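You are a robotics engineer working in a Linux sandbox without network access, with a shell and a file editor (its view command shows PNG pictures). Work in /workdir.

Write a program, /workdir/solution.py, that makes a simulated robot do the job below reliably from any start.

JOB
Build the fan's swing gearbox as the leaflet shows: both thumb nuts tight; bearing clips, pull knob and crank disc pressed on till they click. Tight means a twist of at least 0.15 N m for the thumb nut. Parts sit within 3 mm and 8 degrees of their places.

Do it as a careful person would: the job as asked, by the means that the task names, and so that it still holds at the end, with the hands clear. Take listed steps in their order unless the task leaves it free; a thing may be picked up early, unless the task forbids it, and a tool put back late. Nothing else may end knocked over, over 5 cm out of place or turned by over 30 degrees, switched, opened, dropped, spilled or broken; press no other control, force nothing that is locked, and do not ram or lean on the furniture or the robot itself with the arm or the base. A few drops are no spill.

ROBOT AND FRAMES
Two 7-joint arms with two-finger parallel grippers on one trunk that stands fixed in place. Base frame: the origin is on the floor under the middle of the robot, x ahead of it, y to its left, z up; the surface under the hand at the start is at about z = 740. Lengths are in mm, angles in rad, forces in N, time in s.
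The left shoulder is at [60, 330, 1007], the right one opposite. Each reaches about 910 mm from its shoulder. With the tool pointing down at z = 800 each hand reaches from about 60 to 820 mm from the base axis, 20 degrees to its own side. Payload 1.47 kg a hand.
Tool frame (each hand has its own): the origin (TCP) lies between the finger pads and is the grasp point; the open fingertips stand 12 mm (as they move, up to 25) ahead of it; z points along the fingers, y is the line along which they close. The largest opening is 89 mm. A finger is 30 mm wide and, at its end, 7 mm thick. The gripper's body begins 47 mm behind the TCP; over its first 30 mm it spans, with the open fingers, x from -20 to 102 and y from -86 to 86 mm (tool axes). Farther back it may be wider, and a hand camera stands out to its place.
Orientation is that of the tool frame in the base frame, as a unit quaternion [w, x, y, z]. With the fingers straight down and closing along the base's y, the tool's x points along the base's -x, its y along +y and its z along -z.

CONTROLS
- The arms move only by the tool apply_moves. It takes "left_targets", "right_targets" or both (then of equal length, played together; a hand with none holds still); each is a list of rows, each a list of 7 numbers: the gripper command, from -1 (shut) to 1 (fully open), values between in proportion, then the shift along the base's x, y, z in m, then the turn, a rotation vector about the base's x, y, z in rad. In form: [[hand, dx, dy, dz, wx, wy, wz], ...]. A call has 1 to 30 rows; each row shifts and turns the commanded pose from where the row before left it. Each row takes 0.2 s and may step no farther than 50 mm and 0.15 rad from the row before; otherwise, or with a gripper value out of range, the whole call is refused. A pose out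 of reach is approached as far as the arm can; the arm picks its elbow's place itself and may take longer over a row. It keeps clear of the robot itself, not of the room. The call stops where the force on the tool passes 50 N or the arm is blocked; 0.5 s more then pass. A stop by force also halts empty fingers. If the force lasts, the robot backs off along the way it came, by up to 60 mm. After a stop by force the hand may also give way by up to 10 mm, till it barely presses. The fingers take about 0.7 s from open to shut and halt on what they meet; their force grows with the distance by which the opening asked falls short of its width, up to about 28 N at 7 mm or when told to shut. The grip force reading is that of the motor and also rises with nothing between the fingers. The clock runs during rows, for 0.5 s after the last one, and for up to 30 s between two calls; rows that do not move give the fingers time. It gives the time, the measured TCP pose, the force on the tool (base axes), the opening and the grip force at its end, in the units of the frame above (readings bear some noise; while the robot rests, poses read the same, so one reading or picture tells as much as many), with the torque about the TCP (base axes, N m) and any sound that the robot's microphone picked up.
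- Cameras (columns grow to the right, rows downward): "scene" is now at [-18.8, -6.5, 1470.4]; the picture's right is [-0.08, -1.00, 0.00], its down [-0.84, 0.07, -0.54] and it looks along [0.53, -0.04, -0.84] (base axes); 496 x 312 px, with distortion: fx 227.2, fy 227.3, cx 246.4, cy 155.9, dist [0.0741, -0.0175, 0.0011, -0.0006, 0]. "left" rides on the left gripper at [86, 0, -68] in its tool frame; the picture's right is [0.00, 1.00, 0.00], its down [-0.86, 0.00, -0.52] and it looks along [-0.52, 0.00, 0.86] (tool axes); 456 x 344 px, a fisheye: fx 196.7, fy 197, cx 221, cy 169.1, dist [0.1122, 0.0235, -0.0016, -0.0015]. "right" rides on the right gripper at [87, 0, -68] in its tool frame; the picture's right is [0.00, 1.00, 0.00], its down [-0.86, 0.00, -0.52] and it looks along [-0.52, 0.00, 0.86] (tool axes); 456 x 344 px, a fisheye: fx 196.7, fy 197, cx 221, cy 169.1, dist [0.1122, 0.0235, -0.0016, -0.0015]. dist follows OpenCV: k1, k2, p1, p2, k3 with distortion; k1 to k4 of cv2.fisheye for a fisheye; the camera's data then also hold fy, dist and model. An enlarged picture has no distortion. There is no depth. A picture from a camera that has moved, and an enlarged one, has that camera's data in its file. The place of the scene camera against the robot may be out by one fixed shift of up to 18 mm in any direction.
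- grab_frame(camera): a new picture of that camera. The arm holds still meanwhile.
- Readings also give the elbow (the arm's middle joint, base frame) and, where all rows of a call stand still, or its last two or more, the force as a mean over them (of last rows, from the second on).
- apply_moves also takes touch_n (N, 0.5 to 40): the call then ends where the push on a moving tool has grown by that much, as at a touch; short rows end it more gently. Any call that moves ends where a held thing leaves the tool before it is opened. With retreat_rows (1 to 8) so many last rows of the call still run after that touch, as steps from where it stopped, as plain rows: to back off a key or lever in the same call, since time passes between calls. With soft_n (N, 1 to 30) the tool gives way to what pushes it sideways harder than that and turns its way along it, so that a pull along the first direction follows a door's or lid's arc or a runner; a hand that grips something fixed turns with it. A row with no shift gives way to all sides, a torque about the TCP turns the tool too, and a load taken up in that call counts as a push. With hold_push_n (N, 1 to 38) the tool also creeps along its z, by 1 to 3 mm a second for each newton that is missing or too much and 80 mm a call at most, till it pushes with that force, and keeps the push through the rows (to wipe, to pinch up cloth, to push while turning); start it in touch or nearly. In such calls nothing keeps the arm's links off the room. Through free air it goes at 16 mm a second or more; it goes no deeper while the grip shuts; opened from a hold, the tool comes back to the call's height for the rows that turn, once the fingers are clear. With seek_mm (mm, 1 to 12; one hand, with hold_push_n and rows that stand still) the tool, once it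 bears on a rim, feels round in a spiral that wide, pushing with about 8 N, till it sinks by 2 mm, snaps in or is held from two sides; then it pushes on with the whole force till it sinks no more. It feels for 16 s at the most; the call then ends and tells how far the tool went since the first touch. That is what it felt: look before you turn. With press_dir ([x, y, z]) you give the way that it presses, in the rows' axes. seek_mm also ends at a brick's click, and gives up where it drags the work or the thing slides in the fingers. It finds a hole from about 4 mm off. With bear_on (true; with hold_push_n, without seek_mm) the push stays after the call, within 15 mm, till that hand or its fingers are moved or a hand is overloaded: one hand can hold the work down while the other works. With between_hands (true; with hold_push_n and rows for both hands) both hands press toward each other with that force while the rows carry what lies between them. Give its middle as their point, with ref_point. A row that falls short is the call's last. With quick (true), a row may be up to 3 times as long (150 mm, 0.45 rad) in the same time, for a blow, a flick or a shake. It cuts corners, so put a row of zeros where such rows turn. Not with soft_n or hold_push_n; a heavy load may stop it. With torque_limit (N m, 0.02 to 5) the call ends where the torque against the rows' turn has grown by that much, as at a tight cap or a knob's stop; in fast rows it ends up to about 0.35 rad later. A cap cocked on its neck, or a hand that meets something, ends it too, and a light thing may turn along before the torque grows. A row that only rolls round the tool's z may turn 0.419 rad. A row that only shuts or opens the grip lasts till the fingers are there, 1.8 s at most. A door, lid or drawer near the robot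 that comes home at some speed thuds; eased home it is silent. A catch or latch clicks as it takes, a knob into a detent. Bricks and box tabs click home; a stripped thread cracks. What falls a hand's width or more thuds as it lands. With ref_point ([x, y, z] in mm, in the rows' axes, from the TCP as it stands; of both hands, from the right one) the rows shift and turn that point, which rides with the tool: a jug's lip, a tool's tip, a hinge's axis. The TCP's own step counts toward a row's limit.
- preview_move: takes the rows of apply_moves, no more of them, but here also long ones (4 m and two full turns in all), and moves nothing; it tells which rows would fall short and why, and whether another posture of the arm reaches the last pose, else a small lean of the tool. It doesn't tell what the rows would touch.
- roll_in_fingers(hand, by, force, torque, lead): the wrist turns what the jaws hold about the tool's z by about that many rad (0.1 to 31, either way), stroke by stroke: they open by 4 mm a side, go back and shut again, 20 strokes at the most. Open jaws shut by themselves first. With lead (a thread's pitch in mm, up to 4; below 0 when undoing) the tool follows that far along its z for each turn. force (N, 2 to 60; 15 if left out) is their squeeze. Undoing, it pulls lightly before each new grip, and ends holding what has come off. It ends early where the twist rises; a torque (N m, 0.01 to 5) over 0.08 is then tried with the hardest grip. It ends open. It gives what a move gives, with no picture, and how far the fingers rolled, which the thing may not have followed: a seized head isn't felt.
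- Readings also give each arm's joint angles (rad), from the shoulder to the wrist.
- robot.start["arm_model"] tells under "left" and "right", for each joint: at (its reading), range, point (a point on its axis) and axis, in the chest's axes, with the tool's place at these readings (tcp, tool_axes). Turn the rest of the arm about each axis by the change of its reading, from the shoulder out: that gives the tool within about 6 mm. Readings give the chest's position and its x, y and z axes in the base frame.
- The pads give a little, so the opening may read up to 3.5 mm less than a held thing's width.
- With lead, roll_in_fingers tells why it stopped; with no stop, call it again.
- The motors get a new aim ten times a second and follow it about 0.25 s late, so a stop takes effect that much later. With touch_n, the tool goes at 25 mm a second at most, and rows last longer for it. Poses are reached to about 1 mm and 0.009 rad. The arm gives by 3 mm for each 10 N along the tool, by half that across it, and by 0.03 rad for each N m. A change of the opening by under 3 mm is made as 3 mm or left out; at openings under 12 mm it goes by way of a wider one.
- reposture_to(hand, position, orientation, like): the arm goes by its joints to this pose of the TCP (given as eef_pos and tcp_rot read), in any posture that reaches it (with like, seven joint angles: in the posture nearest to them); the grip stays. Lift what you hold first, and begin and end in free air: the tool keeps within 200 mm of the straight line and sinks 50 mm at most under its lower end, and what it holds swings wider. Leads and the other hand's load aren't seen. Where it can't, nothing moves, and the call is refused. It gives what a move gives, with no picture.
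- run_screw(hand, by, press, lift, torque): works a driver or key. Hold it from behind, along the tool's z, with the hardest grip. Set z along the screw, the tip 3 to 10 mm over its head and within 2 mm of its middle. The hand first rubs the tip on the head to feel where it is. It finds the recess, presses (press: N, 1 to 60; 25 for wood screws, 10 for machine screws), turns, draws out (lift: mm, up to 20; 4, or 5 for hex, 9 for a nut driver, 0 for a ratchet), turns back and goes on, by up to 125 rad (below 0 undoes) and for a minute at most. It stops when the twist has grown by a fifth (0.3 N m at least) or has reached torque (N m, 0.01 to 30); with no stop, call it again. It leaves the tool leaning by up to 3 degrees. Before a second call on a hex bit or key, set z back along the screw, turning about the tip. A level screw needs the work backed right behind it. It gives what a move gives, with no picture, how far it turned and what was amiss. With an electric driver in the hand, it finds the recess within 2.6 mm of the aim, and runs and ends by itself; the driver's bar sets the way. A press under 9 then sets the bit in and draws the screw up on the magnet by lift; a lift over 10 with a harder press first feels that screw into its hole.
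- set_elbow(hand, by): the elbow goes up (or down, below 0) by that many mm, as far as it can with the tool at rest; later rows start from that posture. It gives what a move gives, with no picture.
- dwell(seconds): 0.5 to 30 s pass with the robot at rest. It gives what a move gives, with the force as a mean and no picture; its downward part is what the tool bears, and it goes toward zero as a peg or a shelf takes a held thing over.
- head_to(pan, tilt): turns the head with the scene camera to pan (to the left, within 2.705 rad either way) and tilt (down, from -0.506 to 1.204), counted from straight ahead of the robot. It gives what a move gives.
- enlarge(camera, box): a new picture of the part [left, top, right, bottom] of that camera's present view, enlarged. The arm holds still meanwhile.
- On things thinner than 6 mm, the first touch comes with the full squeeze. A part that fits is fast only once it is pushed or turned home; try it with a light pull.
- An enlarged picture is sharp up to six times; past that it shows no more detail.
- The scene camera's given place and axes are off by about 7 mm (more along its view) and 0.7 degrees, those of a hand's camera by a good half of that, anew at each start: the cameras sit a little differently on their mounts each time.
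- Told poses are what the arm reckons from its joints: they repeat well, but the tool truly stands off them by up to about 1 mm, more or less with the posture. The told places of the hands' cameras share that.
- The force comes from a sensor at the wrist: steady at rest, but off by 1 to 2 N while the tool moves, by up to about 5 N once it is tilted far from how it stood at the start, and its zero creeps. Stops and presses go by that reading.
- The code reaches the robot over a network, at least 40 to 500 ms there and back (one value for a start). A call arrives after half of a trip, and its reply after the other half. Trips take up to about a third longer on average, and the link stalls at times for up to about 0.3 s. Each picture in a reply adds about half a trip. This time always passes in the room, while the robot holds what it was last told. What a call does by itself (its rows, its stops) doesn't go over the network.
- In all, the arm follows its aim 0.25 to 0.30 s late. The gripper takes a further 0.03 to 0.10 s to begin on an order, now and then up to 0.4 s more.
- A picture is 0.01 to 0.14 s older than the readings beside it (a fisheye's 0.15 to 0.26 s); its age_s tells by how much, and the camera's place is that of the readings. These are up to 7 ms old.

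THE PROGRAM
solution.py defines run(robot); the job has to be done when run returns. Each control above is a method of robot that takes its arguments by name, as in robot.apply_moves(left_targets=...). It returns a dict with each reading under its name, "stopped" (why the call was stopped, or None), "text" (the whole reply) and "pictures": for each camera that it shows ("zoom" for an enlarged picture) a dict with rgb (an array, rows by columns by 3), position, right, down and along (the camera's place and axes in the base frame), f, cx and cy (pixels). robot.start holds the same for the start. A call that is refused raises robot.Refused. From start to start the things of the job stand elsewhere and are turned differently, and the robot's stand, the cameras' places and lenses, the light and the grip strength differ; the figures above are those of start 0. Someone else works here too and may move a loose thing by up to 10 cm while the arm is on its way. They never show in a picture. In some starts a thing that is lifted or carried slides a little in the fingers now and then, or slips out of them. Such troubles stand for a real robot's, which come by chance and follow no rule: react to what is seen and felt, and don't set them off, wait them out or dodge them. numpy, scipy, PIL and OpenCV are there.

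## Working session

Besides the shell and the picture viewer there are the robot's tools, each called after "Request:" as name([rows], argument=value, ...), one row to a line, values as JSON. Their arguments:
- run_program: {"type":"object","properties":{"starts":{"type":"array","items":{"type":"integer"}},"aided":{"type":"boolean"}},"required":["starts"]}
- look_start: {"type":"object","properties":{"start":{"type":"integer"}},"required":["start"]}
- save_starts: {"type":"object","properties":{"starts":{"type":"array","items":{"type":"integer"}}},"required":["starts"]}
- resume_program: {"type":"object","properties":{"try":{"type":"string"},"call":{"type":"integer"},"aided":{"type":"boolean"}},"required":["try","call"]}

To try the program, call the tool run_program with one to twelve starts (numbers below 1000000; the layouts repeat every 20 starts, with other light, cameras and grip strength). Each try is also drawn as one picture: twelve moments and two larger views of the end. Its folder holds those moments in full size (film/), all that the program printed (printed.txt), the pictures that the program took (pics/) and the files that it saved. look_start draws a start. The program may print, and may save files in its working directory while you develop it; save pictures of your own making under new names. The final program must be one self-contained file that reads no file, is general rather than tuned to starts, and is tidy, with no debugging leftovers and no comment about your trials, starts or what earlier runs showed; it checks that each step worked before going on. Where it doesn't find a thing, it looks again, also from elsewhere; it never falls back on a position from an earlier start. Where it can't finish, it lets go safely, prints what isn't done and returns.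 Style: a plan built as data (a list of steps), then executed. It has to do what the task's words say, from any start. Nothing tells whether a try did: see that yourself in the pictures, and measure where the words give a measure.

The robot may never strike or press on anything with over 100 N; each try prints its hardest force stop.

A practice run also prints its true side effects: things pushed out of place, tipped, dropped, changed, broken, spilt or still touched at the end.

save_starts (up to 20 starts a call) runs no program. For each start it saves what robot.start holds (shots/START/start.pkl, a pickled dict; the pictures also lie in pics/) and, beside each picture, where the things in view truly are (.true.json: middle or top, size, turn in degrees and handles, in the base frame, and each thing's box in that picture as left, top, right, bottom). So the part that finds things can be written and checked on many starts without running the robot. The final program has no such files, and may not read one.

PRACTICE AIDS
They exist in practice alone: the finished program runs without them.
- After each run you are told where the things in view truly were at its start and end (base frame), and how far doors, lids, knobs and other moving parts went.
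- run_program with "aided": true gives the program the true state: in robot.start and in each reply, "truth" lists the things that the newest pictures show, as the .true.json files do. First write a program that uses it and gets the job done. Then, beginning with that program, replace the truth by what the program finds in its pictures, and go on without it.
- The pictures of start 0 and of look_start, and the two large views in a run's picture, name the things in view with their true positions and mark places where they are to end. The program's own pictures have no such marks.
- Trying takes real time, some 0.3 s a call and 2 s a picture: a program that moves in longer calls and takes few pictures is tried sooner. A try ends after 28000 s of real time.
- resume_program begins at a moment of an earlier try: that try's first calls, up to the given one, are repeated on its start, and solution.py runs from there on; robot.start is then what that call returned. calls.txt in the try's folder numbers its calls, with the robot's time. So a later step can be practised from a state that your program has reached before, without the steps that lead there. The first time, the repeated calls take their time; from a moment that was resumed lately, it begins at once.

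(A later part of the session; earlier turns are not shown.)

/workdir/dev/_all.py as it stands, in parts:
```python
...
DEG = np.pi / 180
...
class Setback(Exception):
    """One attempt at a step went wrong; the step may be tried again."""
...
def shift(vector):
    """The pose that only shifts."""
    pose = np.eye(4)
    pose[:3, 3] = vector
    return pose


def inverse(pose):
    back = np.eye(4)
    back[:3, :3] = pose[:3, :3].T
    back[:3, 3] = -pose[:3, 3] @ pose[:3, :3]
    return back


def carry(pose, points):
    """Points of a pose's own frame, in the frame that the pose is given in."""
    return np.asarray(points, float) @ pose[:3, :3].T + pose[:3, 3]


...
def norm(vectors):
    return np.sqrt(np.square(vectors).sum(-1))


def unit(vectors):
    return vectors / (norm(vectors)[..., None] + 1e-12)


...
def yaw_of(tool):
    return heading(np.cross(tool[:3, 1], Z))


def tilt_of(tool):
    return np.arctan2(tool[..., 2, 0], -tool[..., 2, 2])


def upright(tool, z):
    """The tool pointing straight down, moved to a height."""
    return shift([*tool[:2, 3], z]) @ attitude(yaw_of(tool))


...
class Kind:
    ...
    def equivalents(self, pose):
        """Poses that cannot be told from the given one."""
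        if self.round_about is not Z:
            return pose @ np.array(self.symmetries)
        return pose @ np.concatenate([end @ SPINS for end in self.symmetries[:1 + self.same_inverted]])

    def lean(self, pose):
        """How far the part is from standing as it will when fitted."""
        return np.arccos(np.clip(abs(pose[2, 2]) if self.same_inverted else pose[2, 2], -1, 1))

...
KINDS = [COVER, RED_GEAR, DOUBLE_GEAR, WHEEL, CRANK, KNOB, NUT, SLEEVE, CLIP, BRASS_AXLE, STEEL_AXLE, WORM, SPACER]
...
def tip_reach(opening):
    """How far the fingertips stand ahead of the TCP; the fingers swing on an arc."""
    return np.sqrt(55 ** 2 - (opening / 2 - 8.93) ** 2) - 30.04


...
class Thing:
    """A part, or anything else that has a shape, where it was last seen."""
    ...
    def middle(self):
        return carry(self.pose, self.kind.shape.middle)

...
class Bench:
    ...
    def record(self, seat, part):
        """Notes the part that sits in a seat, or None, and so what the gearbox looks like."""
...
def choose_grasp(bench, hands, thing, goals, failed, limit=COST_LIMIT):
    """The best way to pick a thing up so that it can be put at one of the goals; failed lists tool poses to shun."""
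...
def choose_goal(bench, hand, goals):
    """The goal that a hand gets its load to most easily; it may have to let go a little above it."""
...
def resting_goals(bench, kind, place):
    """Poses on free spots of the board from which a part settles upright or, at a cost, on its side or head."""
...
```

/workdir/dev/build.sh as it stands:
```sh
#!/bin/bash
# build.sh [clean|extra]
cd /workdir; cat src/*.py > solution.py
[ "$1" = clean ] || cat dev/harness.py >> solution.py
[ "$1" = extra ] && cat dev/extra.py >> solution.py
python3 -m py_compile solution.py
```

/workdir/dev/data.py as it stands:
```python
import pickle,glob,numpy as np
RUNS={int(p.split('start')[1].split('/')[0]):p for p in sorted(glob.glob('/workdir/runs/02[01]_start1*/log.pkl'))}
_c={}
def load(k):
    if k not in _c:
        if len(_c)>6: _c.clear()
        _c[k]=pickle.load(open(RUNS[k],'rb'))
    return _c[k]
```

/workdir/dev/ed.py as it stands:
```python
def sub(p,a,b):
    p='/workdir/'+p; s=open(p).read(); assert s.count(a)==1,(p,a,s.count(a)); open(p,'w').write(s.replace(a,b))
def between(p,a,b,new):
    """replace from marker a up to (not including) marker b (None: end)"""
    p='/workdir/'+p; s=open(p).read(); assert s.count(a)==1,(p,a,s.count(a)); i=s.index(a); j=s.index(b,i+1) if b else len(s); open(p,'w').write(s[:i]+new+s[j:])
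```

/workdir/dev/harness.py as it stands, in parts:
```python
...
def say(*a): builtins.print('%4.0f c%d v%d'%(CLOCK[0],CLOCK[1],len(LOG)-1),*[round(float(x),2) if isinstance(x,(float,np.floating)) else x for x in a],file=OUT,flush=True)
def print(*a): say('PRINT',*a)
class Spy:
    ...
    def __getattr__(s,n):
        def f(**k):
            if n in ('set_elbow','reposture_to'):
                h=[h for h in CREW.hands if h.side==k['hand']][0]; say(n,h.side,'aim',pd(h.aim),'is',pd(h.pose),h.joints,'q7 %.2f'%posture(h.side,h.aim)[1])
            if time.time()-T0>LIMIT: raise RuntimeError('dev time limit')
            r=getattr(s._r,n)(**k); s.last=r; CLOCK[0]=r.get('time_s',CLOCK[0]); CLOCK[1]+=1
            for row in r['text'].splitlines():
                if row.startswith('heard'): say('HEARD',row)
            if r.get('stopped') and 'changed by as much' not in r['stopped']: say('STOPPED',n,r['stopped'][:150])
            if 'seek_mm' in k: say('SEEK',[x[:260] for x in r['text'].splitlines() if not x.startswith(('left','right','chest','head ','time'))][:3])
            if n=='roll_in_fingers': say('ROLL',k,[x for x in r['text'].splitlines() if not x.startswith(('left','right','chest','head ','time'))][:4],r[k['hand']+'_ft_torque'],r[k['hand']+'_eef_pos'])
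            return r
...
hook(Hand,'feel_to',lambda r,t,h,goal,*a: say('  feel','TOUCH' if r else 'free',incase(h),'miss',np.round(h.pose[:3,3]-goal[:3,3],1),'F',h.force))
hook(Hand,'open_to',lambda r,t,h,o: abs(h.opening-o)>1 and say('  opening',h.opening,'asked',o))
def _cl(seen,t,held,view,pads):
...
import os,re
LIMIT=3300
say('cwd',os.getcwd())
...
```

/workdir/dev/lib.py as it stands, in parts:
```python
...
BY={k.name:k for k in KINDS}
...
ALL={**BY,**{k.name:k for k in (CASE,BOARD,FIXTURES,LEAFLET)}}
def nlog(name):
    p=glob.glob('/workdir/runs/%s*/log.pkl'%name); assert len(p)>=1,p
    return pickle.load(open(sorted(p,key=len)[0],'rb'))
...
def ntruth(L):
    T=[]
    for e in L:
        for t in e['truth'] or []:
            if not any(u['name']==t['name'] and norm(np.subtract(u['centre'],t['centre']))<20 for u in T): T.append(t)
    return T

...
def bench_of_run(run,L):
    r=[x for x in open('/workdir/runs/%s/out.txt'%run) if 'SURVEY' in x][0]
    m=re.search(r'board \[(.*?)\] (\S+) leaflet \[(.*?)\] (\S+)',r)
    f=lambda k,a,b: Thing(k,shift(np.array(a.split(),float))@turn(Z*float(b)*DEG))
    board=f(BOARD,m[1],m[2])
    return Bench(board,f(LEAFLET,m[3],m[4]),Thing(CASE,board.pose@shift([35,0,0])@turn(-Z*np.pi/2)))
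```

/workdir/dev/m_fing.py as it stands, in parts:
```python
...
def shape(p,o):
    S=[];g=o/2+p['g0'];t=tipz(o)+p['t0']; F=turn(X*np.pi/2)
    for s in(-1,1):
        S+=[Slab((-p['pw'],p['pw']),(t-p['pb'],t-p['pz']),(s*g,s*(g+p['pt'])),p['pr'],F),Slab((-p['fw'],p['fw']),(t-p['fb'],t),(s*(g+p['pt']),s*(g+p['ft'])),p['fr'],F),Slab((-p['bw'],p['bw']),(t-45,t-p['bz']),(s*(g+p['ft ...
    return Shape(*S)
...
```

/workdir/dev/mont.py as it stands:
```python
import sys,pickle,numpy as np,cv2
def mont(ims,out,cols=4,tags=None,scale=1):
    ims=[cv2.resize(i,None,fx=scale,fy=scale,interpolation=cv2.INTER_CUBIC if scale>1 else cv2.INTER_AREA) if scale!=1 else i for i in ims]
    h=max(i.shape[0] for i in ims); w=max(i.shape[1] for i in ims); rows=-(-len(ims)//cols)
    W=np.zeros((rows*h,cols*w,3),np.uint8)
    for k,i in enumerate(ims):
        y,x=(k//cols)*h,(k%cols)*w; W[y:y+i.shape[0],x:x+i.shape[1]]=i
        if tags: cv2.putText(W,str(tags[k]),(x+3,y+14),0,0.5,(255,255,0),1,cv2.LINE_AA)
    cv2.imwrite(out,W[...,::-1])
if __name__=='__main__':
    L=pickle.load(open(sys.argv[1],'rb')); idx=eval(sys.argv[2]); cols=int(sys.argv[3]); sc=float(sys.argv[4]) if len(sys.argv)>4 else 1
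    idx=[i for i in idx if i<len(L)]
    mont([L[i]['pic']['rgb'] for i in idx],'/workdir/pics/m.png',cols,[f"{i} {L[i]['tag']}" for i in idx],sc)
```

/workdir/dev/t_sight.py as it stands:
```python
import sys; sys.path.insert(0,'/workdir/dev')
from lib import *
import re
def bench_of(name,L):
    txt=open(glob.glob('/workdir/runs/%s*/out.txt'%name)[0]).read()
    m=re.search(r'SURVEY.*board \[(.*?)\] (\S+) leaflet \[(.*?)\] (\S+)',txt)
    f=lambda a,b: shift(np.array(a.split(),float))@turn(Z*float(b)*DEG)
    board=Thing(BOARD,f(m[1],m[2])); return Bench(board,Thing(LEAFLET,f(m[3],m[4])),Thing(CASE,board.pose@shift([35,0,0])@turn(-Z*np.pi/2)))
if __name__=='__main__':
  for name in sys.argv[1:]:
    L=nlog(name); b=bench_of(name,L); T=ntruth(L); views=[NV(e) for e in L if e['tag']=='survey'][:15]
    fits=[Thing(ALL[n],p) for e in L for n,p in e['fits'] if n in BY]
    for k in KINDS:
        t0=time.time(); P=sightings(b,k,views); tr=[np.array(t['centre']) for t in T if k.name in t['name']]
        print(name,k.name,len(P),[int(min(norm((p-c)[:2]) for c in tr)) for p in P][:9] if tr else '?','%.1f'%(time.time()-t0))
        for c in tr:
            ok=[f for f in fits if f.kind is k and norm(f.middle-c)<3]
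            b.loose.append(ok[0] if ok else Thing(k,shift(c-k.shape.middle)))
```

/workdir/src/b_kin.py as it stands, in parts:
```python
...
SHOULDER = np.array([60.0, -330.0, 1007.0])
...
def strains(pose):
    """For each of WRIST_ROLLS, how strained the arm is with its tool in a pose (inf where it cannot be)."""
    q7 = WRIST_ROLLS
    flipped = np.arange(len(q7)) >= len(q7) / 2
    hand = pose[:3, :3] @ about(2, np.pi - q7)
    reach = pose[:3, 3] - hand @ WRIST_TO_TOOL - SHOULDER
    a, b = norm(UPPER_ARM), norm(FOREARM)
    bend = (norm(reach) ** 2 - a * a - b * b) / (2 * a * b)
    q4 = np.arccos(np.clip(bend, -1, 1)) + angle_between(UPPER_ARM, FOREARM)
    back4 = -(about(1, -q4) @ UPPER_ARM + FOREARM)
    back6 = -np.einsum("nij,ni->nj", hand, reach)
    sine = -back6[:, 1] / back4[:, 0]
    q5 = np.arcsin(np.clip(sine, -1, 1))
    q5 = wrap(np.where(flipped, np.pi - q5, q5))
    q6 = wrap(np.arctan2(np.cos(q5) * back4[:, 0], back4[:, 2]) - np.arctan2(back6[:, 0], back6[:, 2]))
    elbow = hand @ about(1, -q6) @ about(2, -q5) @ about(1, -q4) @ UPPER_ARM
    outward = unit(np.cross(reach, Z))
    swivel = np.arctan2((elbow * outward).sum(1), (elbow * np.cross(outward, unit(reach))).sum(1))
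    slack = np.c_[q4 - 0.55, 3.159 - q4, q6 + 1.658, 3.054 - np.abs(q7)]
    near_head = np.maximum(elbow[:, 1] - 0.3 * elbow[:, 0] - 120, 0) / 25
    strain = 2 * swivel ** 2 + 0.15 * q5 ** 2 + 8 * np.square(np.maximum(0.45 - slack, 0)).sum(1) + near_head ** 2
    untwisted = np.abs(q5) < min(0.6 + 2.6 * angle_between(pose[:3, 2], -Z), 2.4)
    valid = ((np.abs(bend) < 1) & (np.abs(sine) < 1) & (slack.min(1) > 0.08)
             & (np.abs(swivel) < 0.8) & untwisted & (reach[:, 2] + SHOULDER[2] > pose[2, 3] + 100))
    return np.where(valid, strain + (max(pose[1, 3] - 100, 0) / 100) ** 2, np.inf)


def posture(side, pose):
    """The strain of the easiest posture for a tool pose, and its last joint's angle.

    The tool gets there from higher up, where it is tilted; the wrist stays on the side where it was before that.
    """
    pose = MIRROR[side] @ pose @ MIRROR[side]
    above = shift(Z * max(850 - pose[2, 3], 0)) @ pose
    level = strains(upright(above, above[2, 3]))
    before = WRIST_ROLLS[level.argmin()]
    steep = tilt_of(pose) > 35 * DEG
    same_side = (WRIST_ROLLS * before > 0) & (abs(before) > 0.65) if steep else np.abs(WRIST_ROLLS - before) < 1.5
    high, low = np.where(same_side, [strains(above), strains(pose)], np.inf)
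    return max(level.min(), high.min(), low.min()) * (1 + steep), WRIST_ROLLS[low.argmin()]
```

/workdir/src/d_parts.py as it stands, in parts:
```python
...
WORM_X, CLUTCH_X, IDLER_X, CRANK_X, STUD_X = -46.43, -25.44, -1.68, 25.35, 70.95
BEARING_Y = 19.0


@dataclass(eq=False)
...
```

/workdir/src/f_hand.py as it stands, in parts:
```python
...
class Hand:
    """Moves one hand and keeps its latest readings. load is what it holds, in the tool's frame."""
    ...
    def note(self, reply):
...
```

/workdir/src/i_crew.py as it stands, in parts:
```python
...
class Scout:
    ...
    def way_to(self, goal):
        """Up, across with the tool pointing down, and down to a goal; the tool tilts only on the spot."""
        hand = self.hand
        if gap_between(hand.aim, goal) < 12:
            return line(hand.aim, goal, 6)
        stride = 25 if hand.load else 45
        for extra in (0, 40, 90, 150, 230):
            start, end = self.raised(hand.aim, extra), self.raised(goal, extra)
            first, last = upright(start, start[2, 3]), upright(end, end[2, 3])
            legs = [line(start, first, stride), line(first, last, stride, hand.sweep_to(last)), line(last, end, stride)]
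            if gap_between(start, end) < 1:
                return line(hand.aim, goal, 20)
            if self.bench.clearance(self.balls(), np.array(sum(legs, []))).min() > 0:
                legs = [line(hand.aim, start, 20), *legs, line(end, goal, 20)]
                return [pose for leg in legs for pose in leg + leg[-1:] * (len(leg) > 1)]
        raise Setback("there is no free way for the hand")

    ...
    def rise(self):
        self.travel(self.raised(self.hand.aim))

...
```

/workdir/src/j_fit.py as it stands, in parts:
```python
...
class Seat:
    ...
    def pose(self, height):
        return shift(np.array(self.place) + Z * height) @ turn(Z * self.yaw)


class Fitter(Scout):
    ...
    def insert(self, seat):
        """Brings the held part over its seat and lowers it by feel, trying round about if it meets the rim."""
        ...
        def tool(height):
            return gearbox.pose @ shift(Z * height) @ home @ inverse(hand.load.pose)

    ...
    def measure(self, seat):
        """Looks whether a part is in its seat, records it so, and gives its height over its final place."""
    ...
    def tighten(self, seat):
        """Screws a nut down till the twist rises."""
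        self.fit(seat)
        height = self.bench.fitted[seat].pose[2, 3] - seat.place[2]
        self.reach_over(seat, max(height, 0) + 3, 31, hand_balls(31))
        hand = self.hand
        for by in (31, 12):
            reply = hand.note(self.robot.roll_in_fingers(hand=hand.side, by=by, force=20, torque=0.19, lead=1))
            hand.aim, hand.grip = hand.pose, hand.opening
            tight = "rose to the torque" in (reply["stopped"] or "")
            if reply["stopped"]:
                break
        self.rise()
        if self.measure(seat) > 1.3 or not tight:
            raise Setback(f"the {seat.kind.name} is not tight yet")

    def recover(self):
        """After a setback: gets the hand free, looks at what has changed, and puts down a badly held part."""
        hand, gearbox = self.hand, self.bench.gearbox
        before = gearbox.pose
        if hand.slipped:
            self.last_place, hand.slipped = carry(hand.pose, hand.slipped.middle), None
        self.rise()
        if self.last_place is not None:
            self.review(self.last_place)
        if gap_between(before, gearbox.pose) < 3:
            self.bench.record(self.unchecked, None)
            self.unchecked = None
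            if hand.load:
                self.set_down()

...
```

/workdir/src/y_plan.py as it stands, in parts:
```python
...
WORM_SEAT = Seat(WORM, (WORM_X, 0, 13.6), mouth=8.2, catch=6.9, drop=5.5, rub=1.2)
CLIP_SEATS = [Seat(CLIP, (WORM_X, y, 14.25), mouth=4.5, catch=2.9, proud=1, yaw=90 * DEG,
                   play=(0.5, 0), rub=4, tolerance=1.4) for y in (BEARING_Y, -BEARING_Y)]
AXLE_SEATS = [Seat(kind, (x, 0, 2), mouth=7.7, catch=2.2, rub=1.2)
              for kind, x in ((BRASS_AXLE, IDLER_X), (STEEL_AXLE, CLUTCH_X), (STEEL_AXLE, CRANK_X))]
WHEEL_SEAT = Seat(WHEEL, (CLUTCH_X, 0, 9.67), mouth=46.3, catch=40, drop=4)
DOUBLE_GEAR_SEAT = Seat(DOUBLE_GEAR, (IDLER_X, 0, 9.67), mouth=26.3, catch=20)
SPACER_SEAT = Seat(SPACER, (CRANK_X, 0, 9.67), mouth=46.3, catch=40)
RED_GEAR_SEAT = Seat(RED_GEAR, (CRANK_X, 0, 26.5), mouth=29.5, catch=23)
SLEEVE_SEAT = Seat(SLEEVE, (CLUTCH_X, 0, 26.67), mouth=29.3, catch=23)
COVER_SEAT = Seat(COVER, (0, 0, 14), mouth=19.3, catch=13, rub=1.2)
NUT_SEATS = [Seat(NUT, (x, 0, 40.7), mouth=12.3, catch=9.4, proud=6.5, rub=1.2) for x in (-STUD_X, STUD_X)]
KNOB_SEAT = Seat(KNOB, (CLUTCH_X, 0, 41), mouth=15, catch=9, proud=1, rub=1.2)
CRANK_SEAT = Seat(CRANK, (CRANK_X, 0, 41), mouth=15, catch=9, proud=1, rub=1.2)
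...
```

```bash
cd /workdir && cat > /tmp/e3.py <<'EOF'
exec(open('/workdir/dev/ed.py').read())
sub('src/b_kin.py','''    return np.where(valid, strain + (max(pose[1, 3] - 100, 0) / 100) ** 2, np.inf)
''','''    across_trunk = max(pose[1, 3] - min(100, pose[0, 3] - 250), 0) / 100
    return np.where(valid, strain + across_trunk ** 2, np.inf)


def levelled(tool, shoulder):
    """The tool pointing straight down at its height, drawn in or out to where the arm can hold it so."""
    out = (tool[:3, 3] - shoulder) * [1, 1, 0]
    return shift(unit(out) * np.clip(norm(out), 230, 670) - out) @ upright(tool, tool[2, 3])
''')
sub('src/b_kin.py','strains(upright(above, above[2, 3]))','strains(levelled(above, SHOULDER))')
sub('src/i_crew.py','upright(start, start[2, 3]), upright(end, end[2, 3])','levelled(start, hand.shoulder), levelled(end, hand.shoulder)')
between('src/j_fit.py','        for by in (31, 12):','    def recover(','''        for torque in (0.19, 0.19, 0.19, 0.165):
            reply = hand.note(self.robot.roll_in_fingers(hand=hand.side, by=31, force=20, torque=torque, lead=1))
            hand.aim, hand.grip = hand.pose, hand.opening
            tight = "rose to the torque" in (reply["stopped"] or "")
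            if reply["stopped"]:
                break
        self.rise()
        if self.measure(seat) > 3 or not tight:
            raise Setback(f"the {seat.kind.name} is not tight yet")

''')
EOF
python3 /tmp/e3.py; ls dev; cat dev/t_grasp.py 2>/dev/null | head -40
```

```text
_all.py
b_kin_old.py
blue.pkl
brief.sh
build.sh
cal.pkl
case_par.pkl
case_par3.pkl
collect.py
cols.pkl
data.py
e1.py
e2.py
e3.py
e4.py
e5.py
e6.py
ed.py
extra.py
fit0.py
gt.pkl
harness.py
lib.py
m_case.py
m_case2.py
m_case3.py
m_fing.py
m_left.py
m_parts.py
m_parts2.py
meas.py
mk.sh
mont.py
prints.sh
rng.sh
show.py
stats.py
t.py
t_boot.py
t_cal.py
t_col.py
t_load.py
t_loc.py
t_one.py
t_plan.py
t_sight.py
t_tilt.py
t_worm.py
x0.py
x1.py
```

```bash
cd /workdir && cat dev/t_plan.py; ls runs | tr '\n' ' '
```

```text
import sys; sys.path.insert(0,'/workdir/dev')
from t_sight import *
class H:
    def __init__(s,side): s.side=side
hands=[H('left'),H('right')]
SEATS=[WORM_SEAT,*CLIP_SEATS,*AXLE_SEATS,WHEEL_SEAT,DOUBLE_GEAR_SEAT,SPACER_SEAT,RED_GEAR_SEAT,SLEEVE_SEAT,COVER_SEAT,*NUT_SEATS,KNOB_SEAT,CRANK_SEAT]
def gd(g,b,goals,k):
    if not g.hand: return 'none'
    tool=g.part@g.hold; tip=carry(g.hold,Z*tip_reach(g.width)); h=g.hand; h.load=Thing(k,inverse(g.hold)); h.opening=g.width
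    goal=choose_goal(b,h,goals); end=goal@g.hold
    return '%.2f %s w%.0f o%.0f pitch %.0f tip %s pick yaw %.0f tilt %.0f -> yaw %.0f tilt %.0f lean %.0f'%(g.cost,h.side,g.width,g.opening,tilt_of(g.hold)/DEG,tip.round(1),yaw_of(tool)/DEG,tilt_of(tool)/DEG,yaw_of(end)/DEG,tilt_of(end)/DEG,k.lean(goal)/DEG)
if __name__=='__main__':
    name=sys.argv[1]; L=nlog(name); b=bench_of(name,L); T=ntruth(L)
    fits=[Thing(ALL[n],p) for e in L for n,p in e['fits'] if n in BY]
    for k in KINDS:
        for c in [np.array(t['centre']) for t in T if k.name in t['name']]:
            ok=[f for f in fits if f.kind is k and norm(f.middle-c)<3]
            b.loose.append(ok[0] if ok else Thing(k,shift(c-k.shape.middle)))
    for seat in SEATS:
        t=[t for t in b.loose if t.kind is seat.kind][0]; t0=time.time()
        P=seat.kind.equivalents(b.gearbox.pose@seat.pose(seat.proud+seat.drop)); goals=(P,np.zeros(len(P)))
        g=choose_grasp(b,hands,t,goals,[]); print('%-18s'%seat.kind.name,'%.1fs'%(time.time()-t0),gd(g,b,goals,t.kind))
        if g.cost>4:
            t0=time.time(); goals=resting_goals(b,t.kind,t.middle); t1=time.time(); g=choose_grasp(b,hands,t,goals,[]); print('      stage',len(goals[0]),'%.1f+%.1fs'%(t1-t0,time.time()-t1),gd(g,b,goals,t.kind))
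        b.loose.remove(t); b.record(seat,Thing(seat.kind,seat.pose(0)))
002_start0 003_start0 004_start0 005_start0 006_start0 007_start0 008_start0 009_start0 010_start0 011_start0 012_start0 013_start0 014_start0 015_start0 016_start0 017_start0 018_start19 018_start7 019_start19 020_start101 021_start100 021_start102 021_start103 021_start104 021_start105 021_start107 021_start108 021_start109 022_start111 022_start117 023_start103 023_start106 023_start110 023_start111 024_start100 024_start103 024_start106 024_start110 024_start111 024_start114 025_start100 025_start101 025_start104 025_start108 025_start112 025_start113 025_start117 025_start119 026_start120 026_start121 026_start123 026_start125 026_start128 026_start131 026_start134 026_start136 027_start140 027_start141 027_start147 027_start148 027_start153 027_start156 027_start157 027_start159 
```

```bash
cd /workdir && cat > dev/t_plan.py <<'EOF'
"""t_plan.py run [kind words]"""
import sys; sys.path.insert(0,'/workdir/dev')
from lib import *
class H:
    missed=[]; strain=Hand.strain
    def __init__(s,side): s.side=side
hands=[H('left'),H('right')]
SEATS=[WORM_SEAT,*CLIP_SEATS,*AXLE_SEATS,WHEEL_SEAT,DOUBLE_GEAR_SEAT,SPACER_SEAT,RED_GEAR_SEAT,SLEEVE_SEAT,COVER_SEAT,*NUT_SEATS,KNOB_SEAT,CRANK_SEAT]
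def gd(g,b,goals,k):
    if not g.hand: return 'none'
    tool=g.part@g.hold; tip=carry(g.hold,Z*tip_reach(g.width)); h=g.hand; h.load=Thing(k,inverse(g.hold)); h.opening=g.width
    goal=choose_goal(b,h,goals); end=goal@g.hold
    return '%.2f %s w%.0f o%.0f pitch %.0f tip %s pick yaw %.0f tilt %.0f -> yaw %.0f tilt %.0f lean %.0f'%(g.cost,h.side,g.width,g.opening,tilt_of(g.hold)/DEG,tip.round(1),yaw_of(tool)/DEG,tilt_of(tool)/DEG,yaw_of(end)/DEG,tilt_of(end)/DEG,k.lean(goal)/DEG)
def full_bench(name):
    name=name.replace('s','_start'); L=nlog(name); b=bench_of_run(name,L); T=ntruth(L[:70])
    fits=[Thing(ALL[n],p) for e in L[:75] for n,p in e['fits'] if n in BY]
    for k in KINDS:
        for c in [np.array(t['centre']) for t in T if k.name in t['name']][:k.number]:
            ok=[f for f in fits if f.kind is k and norm(f.middle-c)<3]
            b.loose.append(ok[0] if ok else Thing(k,shift(c-k.shape.middle)))
    return b
def plan(b,t,seat):
    t0=time.time(); P=seat.kind.equivalents(b.gearbox.pose@seat.pose(seat.proud+seat.drop)); goals=(P,np.zeros(len(P)))
    g=choose_grasp(b,hands,t,goals,[]); print('%-18s'%seat.kind.name,t.middle.round(),'%.1fs'%(time.time()-t0),gd(g,b,goals,t.kind))
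    if g.cost>7:
        t0=time.time(); goals=resting_goals(b,t.kind,t.middle); t1=time.time(); g=choose_grasp(b,hands,t,goals,[]); print('      stage',len(goals[0]),'%.1f+%.1fs'%(t1-t0,time.time()-t1),gd(g,b,goals,t.kind))
if __name__=='__main__':
    b=full_bench(sys.argv[1])
    for seat in SEATS:
        t=[t for t in b.loose if t.kind is seat.kind][0]
        if len(sys.argv)<3 or any(w in t.kind.name for w in sys.argv[2:]): plan(b,t,seat)
        b.loose.remove(t); b.record(seat,Thing(seat.kind,b.gearbox.pose@seat.pose(0)))
EOF
python3 dev/t_plan.py 027s147 nut worm axle sleeve; python3 dev/t_plan.py 027s159 cover;  python3 dev/t_plan.py 027s148 crank; python3 dev/t_plan.py 026s125 clip; python3 dev/t_plan.py 026s131 wheel; grep -c . /tmp/loc26.txt; grep BAD /tmp/loc26.txt
```

```text
steel worm         [714.  -4. 753.] 2.9s 4.75 right w47 o61 pitch -7 tip [-10.4   0.   -1.4] pick yaw 4 tilt -8 -> yaw 90 tilt -7 lean 0
short brass axle   [712. 221. 765.] 1.4s 0.71 left w6 o20 pitch -0 tip [ 0.   0.  18.5] pick yaw 128 tilt 0 -> yaw -90 tilt -0 lean 0
long steel axle    [712. 309. 775.] 0.4s 0.63 left w6 o20 pitch -0 tip [ 0.   0.  36.5] pick yaw 90 tilt 0 -> yaw -90 tilt -0 lean 0
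long steel axle    [712. 265. 775.] 0.2s 0.63 left w6 o20 pitch -0 tip [ 0.   0.  36.5] pick yaw 90 tilt 0 -> yaw -90 tilt -0 lean 0
white worm wheel   [413.  43. 753.] 2.8s 2.01 left w31 o45 pitch -0 tip [7.5 0.  2. ] pick yaw 180 tilt -0 -> yaw -90 tilt -0 lean 0
clutch sleeve      [728. -46. 752.] 2.8s 2.12 right w16 o30 pitch -172 tip [7.6 0.  4.5] pick yaw -120 tilt 7 -> yaw -120 tilt 7 lean 0
thumb nut          [ 474. -234.  754.] 1.5s 1.39 right w22 o36 pitch 7 tip [-5.   0.   4.9] pick yaw -23 tilt 7 -> yaw -150 tilt 7 lean 0
thumb nut          [759. -87. 754.] 0.3s 1.47 right w22 o36 pitch 7 tip [-5.   0.   4.9] pick yaw -151 tilt 7 -> yaw -15 tilt 7 lean 0
gear cover         [765. -69. 761.] 0.7s 1.17 right w59 o73 pitch 22 tip [-0.9  0.  12.2] pick yaw -100 tilt 22 -> yaw -90 tilt 22 lean 0
crank disc         [ 223. -263.  756.] 1.2s 4.13 right w32 o46 pitch 38 tip [ 5.4  9.3 10.6] pick yaw 11 tilt 7 -> yaw 150 tilt 38 lean 0
bearing clip       [287. 278. 752.] 0.6s none
      stage 5184 0.4+3.3s 9.88 left w19 o33 pitch -98 tip [-0.8  0.  12.8] pick yaw 153 tilt -7 -> yaw -45 tilt -8 lean 90
bearing clip       [280. 348. 752.] 0.0s none
      stage 5184 0.4+1.1s 7.34 left w19 o33 pitch -45 tip [-7.4  0.   3.7] pick yaw 144 tilt 45 -> yaw -150 tilt -27 lean 18
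white worm wheel   [252. 341. 756.] 2.9s 3.17 left w31 o45 pitch 15 tip [-11.8   0.    6.1] pick yaw -30 tilt 15 -> yaw 90 tilt 15 lean 0
66
6t121 39 white worm wheel d 1 [-1.4  1.2  0.5] lean 0/0 [  0.64   0.6  565.5 ] 12.8 4s BAD
```

```bash
cd /workdir && grep -n roll_in runs/027_start156/calls.txt | cut -c1-150; cat > solution.py <<'EOF'
def run(robot):
    for t in (0.19,0.22,0.26,0.35):
        r=robot.roll_in_fingers(hand='right',by=3,force=20,torque=t,lead=1)
        g=robot.grab_frame(camera='right')
        print(t,r['time_s'],[x for x in r['text'].splitlines() if not x.startswith(('left','right','chest','head ','time'))][:4],r['right_ft_torque'],[(u['name'],u['centre'],u.get('yaw',u.get('turn'))) for u in g.get('truth') or [] if 'cover' in u['name'] or 'nut' in u['name']])
EOF
```

```text
310:310 672.5 s roll_in_fingers
311:311 720.0 s roll_in_fingers
330:330 767.9 s roll_in_fingers
388:388 920.7 s roll_in_fingers
389:389 967.6 s roll_in_fingers
412:412 1028.6 s roll_in_fingers
```

Request:
resume_program(try="027_start156", call=412, aided=true)

```text
start 156: the program ran to its end; ended at 1084 s after 8 calls; force stops 0; side effects: none; picture: runs/028_start156/film.png
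truly, at the start (base frame, mm): steel worm middle [658.0, -31.0, 753.0], turned -107.0 degrees; long steel axle middle [612.0, 309.0, 775.0], turned -90.0 degrees; long steel axle middle [612.0, 265.0, 775.0], turned -90.0 degrees; white worm wheel middle [490.0, 421.0, 756.0], turned -40.0 degrees; yellow double gear middle [356.0, 261.0, 760.0], turned -30.0 degrees; gear spacer middle [392.0, 89.0, 756.0], turned 102.0 degrees; large red gear middle [402.0, -95.0, 757.0], turned -90.0 degrees; clutch sleeve middle [459.0, -337.0, 752.0], turned 125.0 degrees; gear cover middle [556.0, -142.0, 761.0], turned 88.0 degrees; bearing clip middle [466.0, 298.0, 752.0], turned 17.0 degrees; thumb nut middle [450.0, 87.0, 754.0], turned 151.0 degrees; thumb nut middle [665.0, -154.0, 754.0], turned 146.0 degrees; pull knob middle [309.0, -105.0, 750.0], turned 148.0 degrees; crank disc middle [321.0, -290.0, 755.0], turned -48.0 degrees; blue work board middle [502.0, 50.0, 750.0], turned -90.0 degrees; gear case middle [537.0, 50.0, 774.0], turned -90.0 degrees
truly, at the end (base frame, mm): steel worm middle [655.0, -53.0, 753.0], turned 83.0 degrees; long steel axle middle [572.0, -12.0, 777.0], turned 137.0 degrees; long steel axle middle [622.0, -7.0, 777.0], turned -37.0 degrees; white worm wheel middle [490.0, 421.0, 756.0], turned -40.0 degrees; yellow double gear middle [356.0, 261.0, 760.0], turned -30.0 degrees; gear spacer middle [392.0, 89.0, 756.0], turned 102.0 degrees; large red gear middle [402.0, -95.0, 757.0], turned -90.0 degrees; clutch sleeve middle [459.0, -337.0, 752.0], turned 125.0 degrees; gear cover middle [597.0, -9.0, 776.0], turned -175.0 degrees; bearing clip middle [466.0, 298.0, 752.0], turned 17.0 degrees; thumb nut middle [668.0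, -3.0, 795.0], turned -20.0 degrees; thumb nut middle [526.0, -16.0, 795.0], turned 104.0 degrees; pull knob middle [309.0, -105.0, 750.0], turned 148.0 degrees; crank disc middle [320.0, -290.0, 755.0], turned -48.0 degrees; gear case middle [597.0, -9.0, 774.0], turned -175.0 degrees; blue work board middle [502.0, 50.0, 750.0], turned -90.0 degrees
0.19 1039.7 ['fingers rolled: 0.017', 'strokes: 2', 'stopped: the twist at the wrist rose to the torque asked for'] [0.0, 0.02, 0.01] [('gear cover', [530.0, 51.0, 776.0], -95.0), ('thumb nut', [536.0, 122.0, 795.0], 61.0), ('thumb nut', [525.0, -20.0, 795.0], -175.0)]
0.22 1051.1 ['fingers rolled: 0.017', 'strokes: 2', 'stopped: the twist at the wrist rose to the torque asked for'] [-0.03, 0.02, 0.01] [('gear cover', [530.0, 51.0, 776.0], -95.0), ('thumb nut', [536.0, 122.0, 795.0], 60.0), ('thumb nut', [525.0, -20.0, 795.0], -175.0)]
0.26 1064.4 ['fingers rolled: 0.506', 'strokes: 2', 'stopped: the twist at the wrist rose to the torque asked for'] [-0.03, 0.01, -0.01] [('gear cover', [530.0, 51.0, 776.0], -95.0), ('thumb nut', [536.0, 122.0, 795.0], 60.0), ('thumb nut', [524.0, -20.0, 795.0], -176.0)]
0.35 1083.3 ['fingers rolled: 3.002', 'strokes: 3'] [-0.05, -0.01, 0.01] [('gear cover', [597.0, -9.0, 776.0], -175.0), ('thumb nut', [668.0, -3.0, 795.0], -20.0), ('thumb nut', [526.0, -16.0, 795.0], 104.0)]
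```

```bash
cd /workdir
cat > /tmp/e4.py <<'EOF'
exec(open('/workdir/dev/ed.py').read())
between('src/j_fit.py','        for torque in (0.19, 0.19, 0.19, 0.165):','        self.rise()\n        if self.measure(seat) > 3','''        to_go = 2 * np.pi * np.clip(height - 0.7, 0, seat.proud - 0.7) / NUT_PITCH
        stopped = None
        while not stopped and to_go > -11:
            reply = hand.note(self.robot.roll_in_fingers(hand=hand.side, by=float(np.clip(to_go, 3, 18)), force=20,
                                                         torque=0.185 if to_go > -7 else 0.165, lead=NUT_PITCH))
            hand.aim, hand.grip = hand.pose, hand.opening
            to_go -= max(reply["fingers rolled"], 1)
            stopped = reply["stopped"]
''')
sub('src/j_fit.py','if self.measure(seat) > 3 or not tight:','if self.measure(seat) > 3 or "rose to the torque" not in (stopped or ""):')
sub('src/j_fit.py','"""Screws a nut down till the twist rises."""','"""Screws a nut down till the twist rises; the last turns go in short calls, lest the case be turned along."""')
sub('src/d_parts.py','BEARING_Y = 19.0\n','BEARING_Y = 19.0\nNUT_PITCH = 1.0\n')
sub('dev/harness.py','LIMIT=3300','LIMIT=9000')
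sub('dev/harness.py',"say('  opening',h.opening,'asked',o))","say('  opening',h.opening,'asked',o,'N',h.robot.last.get(h.side+'_gripper_force')))")
sub('dev/harness.py',"r[k['hand']+'_eef_pos'])","r[k['hand']+'_eef_pos'],[x for x in r if 'roll' in x])")
EOF
python3 /tmp/e4.py; grep -o "[a-z_ ]*rolled[a-z_ ]*" -r runs/01*/out.txt runs/01*/printed.txt 2>/dev/null | sort | uniq -c | head; grep -rn "rolled" dev/*.py | cut -c1-200 | head -5
```

```text
      4 runs/014_start0/out.txt:fingers rolled
      2 runs/015_start0/out.txt:fingers rolled
dev/e3.py:10:                b.call('roll_in_fingers',hand=h,by=31,force=20,torque=0.2,lead=1.5); st(b,h,'roll z=%.1f'%(b.pose(h)[0][2]-748+o[2])); say(b.last['right_joint angles']); tr(b,h,cp(x,0,45)
```

```bash
cd /workdir && cat > /tmp/e5.py <<'EOF'
exec(open('/workdir/dev/ed.py').read())
between('src/j_fit.py','        while not stopped and to_go > -11:','        self.rise()\n        if self.measure(seat) > 3','''        while not stopped and to_go > -11:
            by, torque = float(np.clip(to_go, 3, 18)), 0.185 if to_go > -7 else 0.165
            reply = hand.note(self.robot.roll_in_fingers(hand=hand.side, by=by, force=20, torque=torque, lead=NUT_PITCH))
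            hand.aim, hand.grip = hand.pose, hand.opening
            to_go, stopped = to_go - by, reply["stopped"]
''')
EOF
python3 /tmp/e5.py; dev/build.sh
```

```text
(no output)
```

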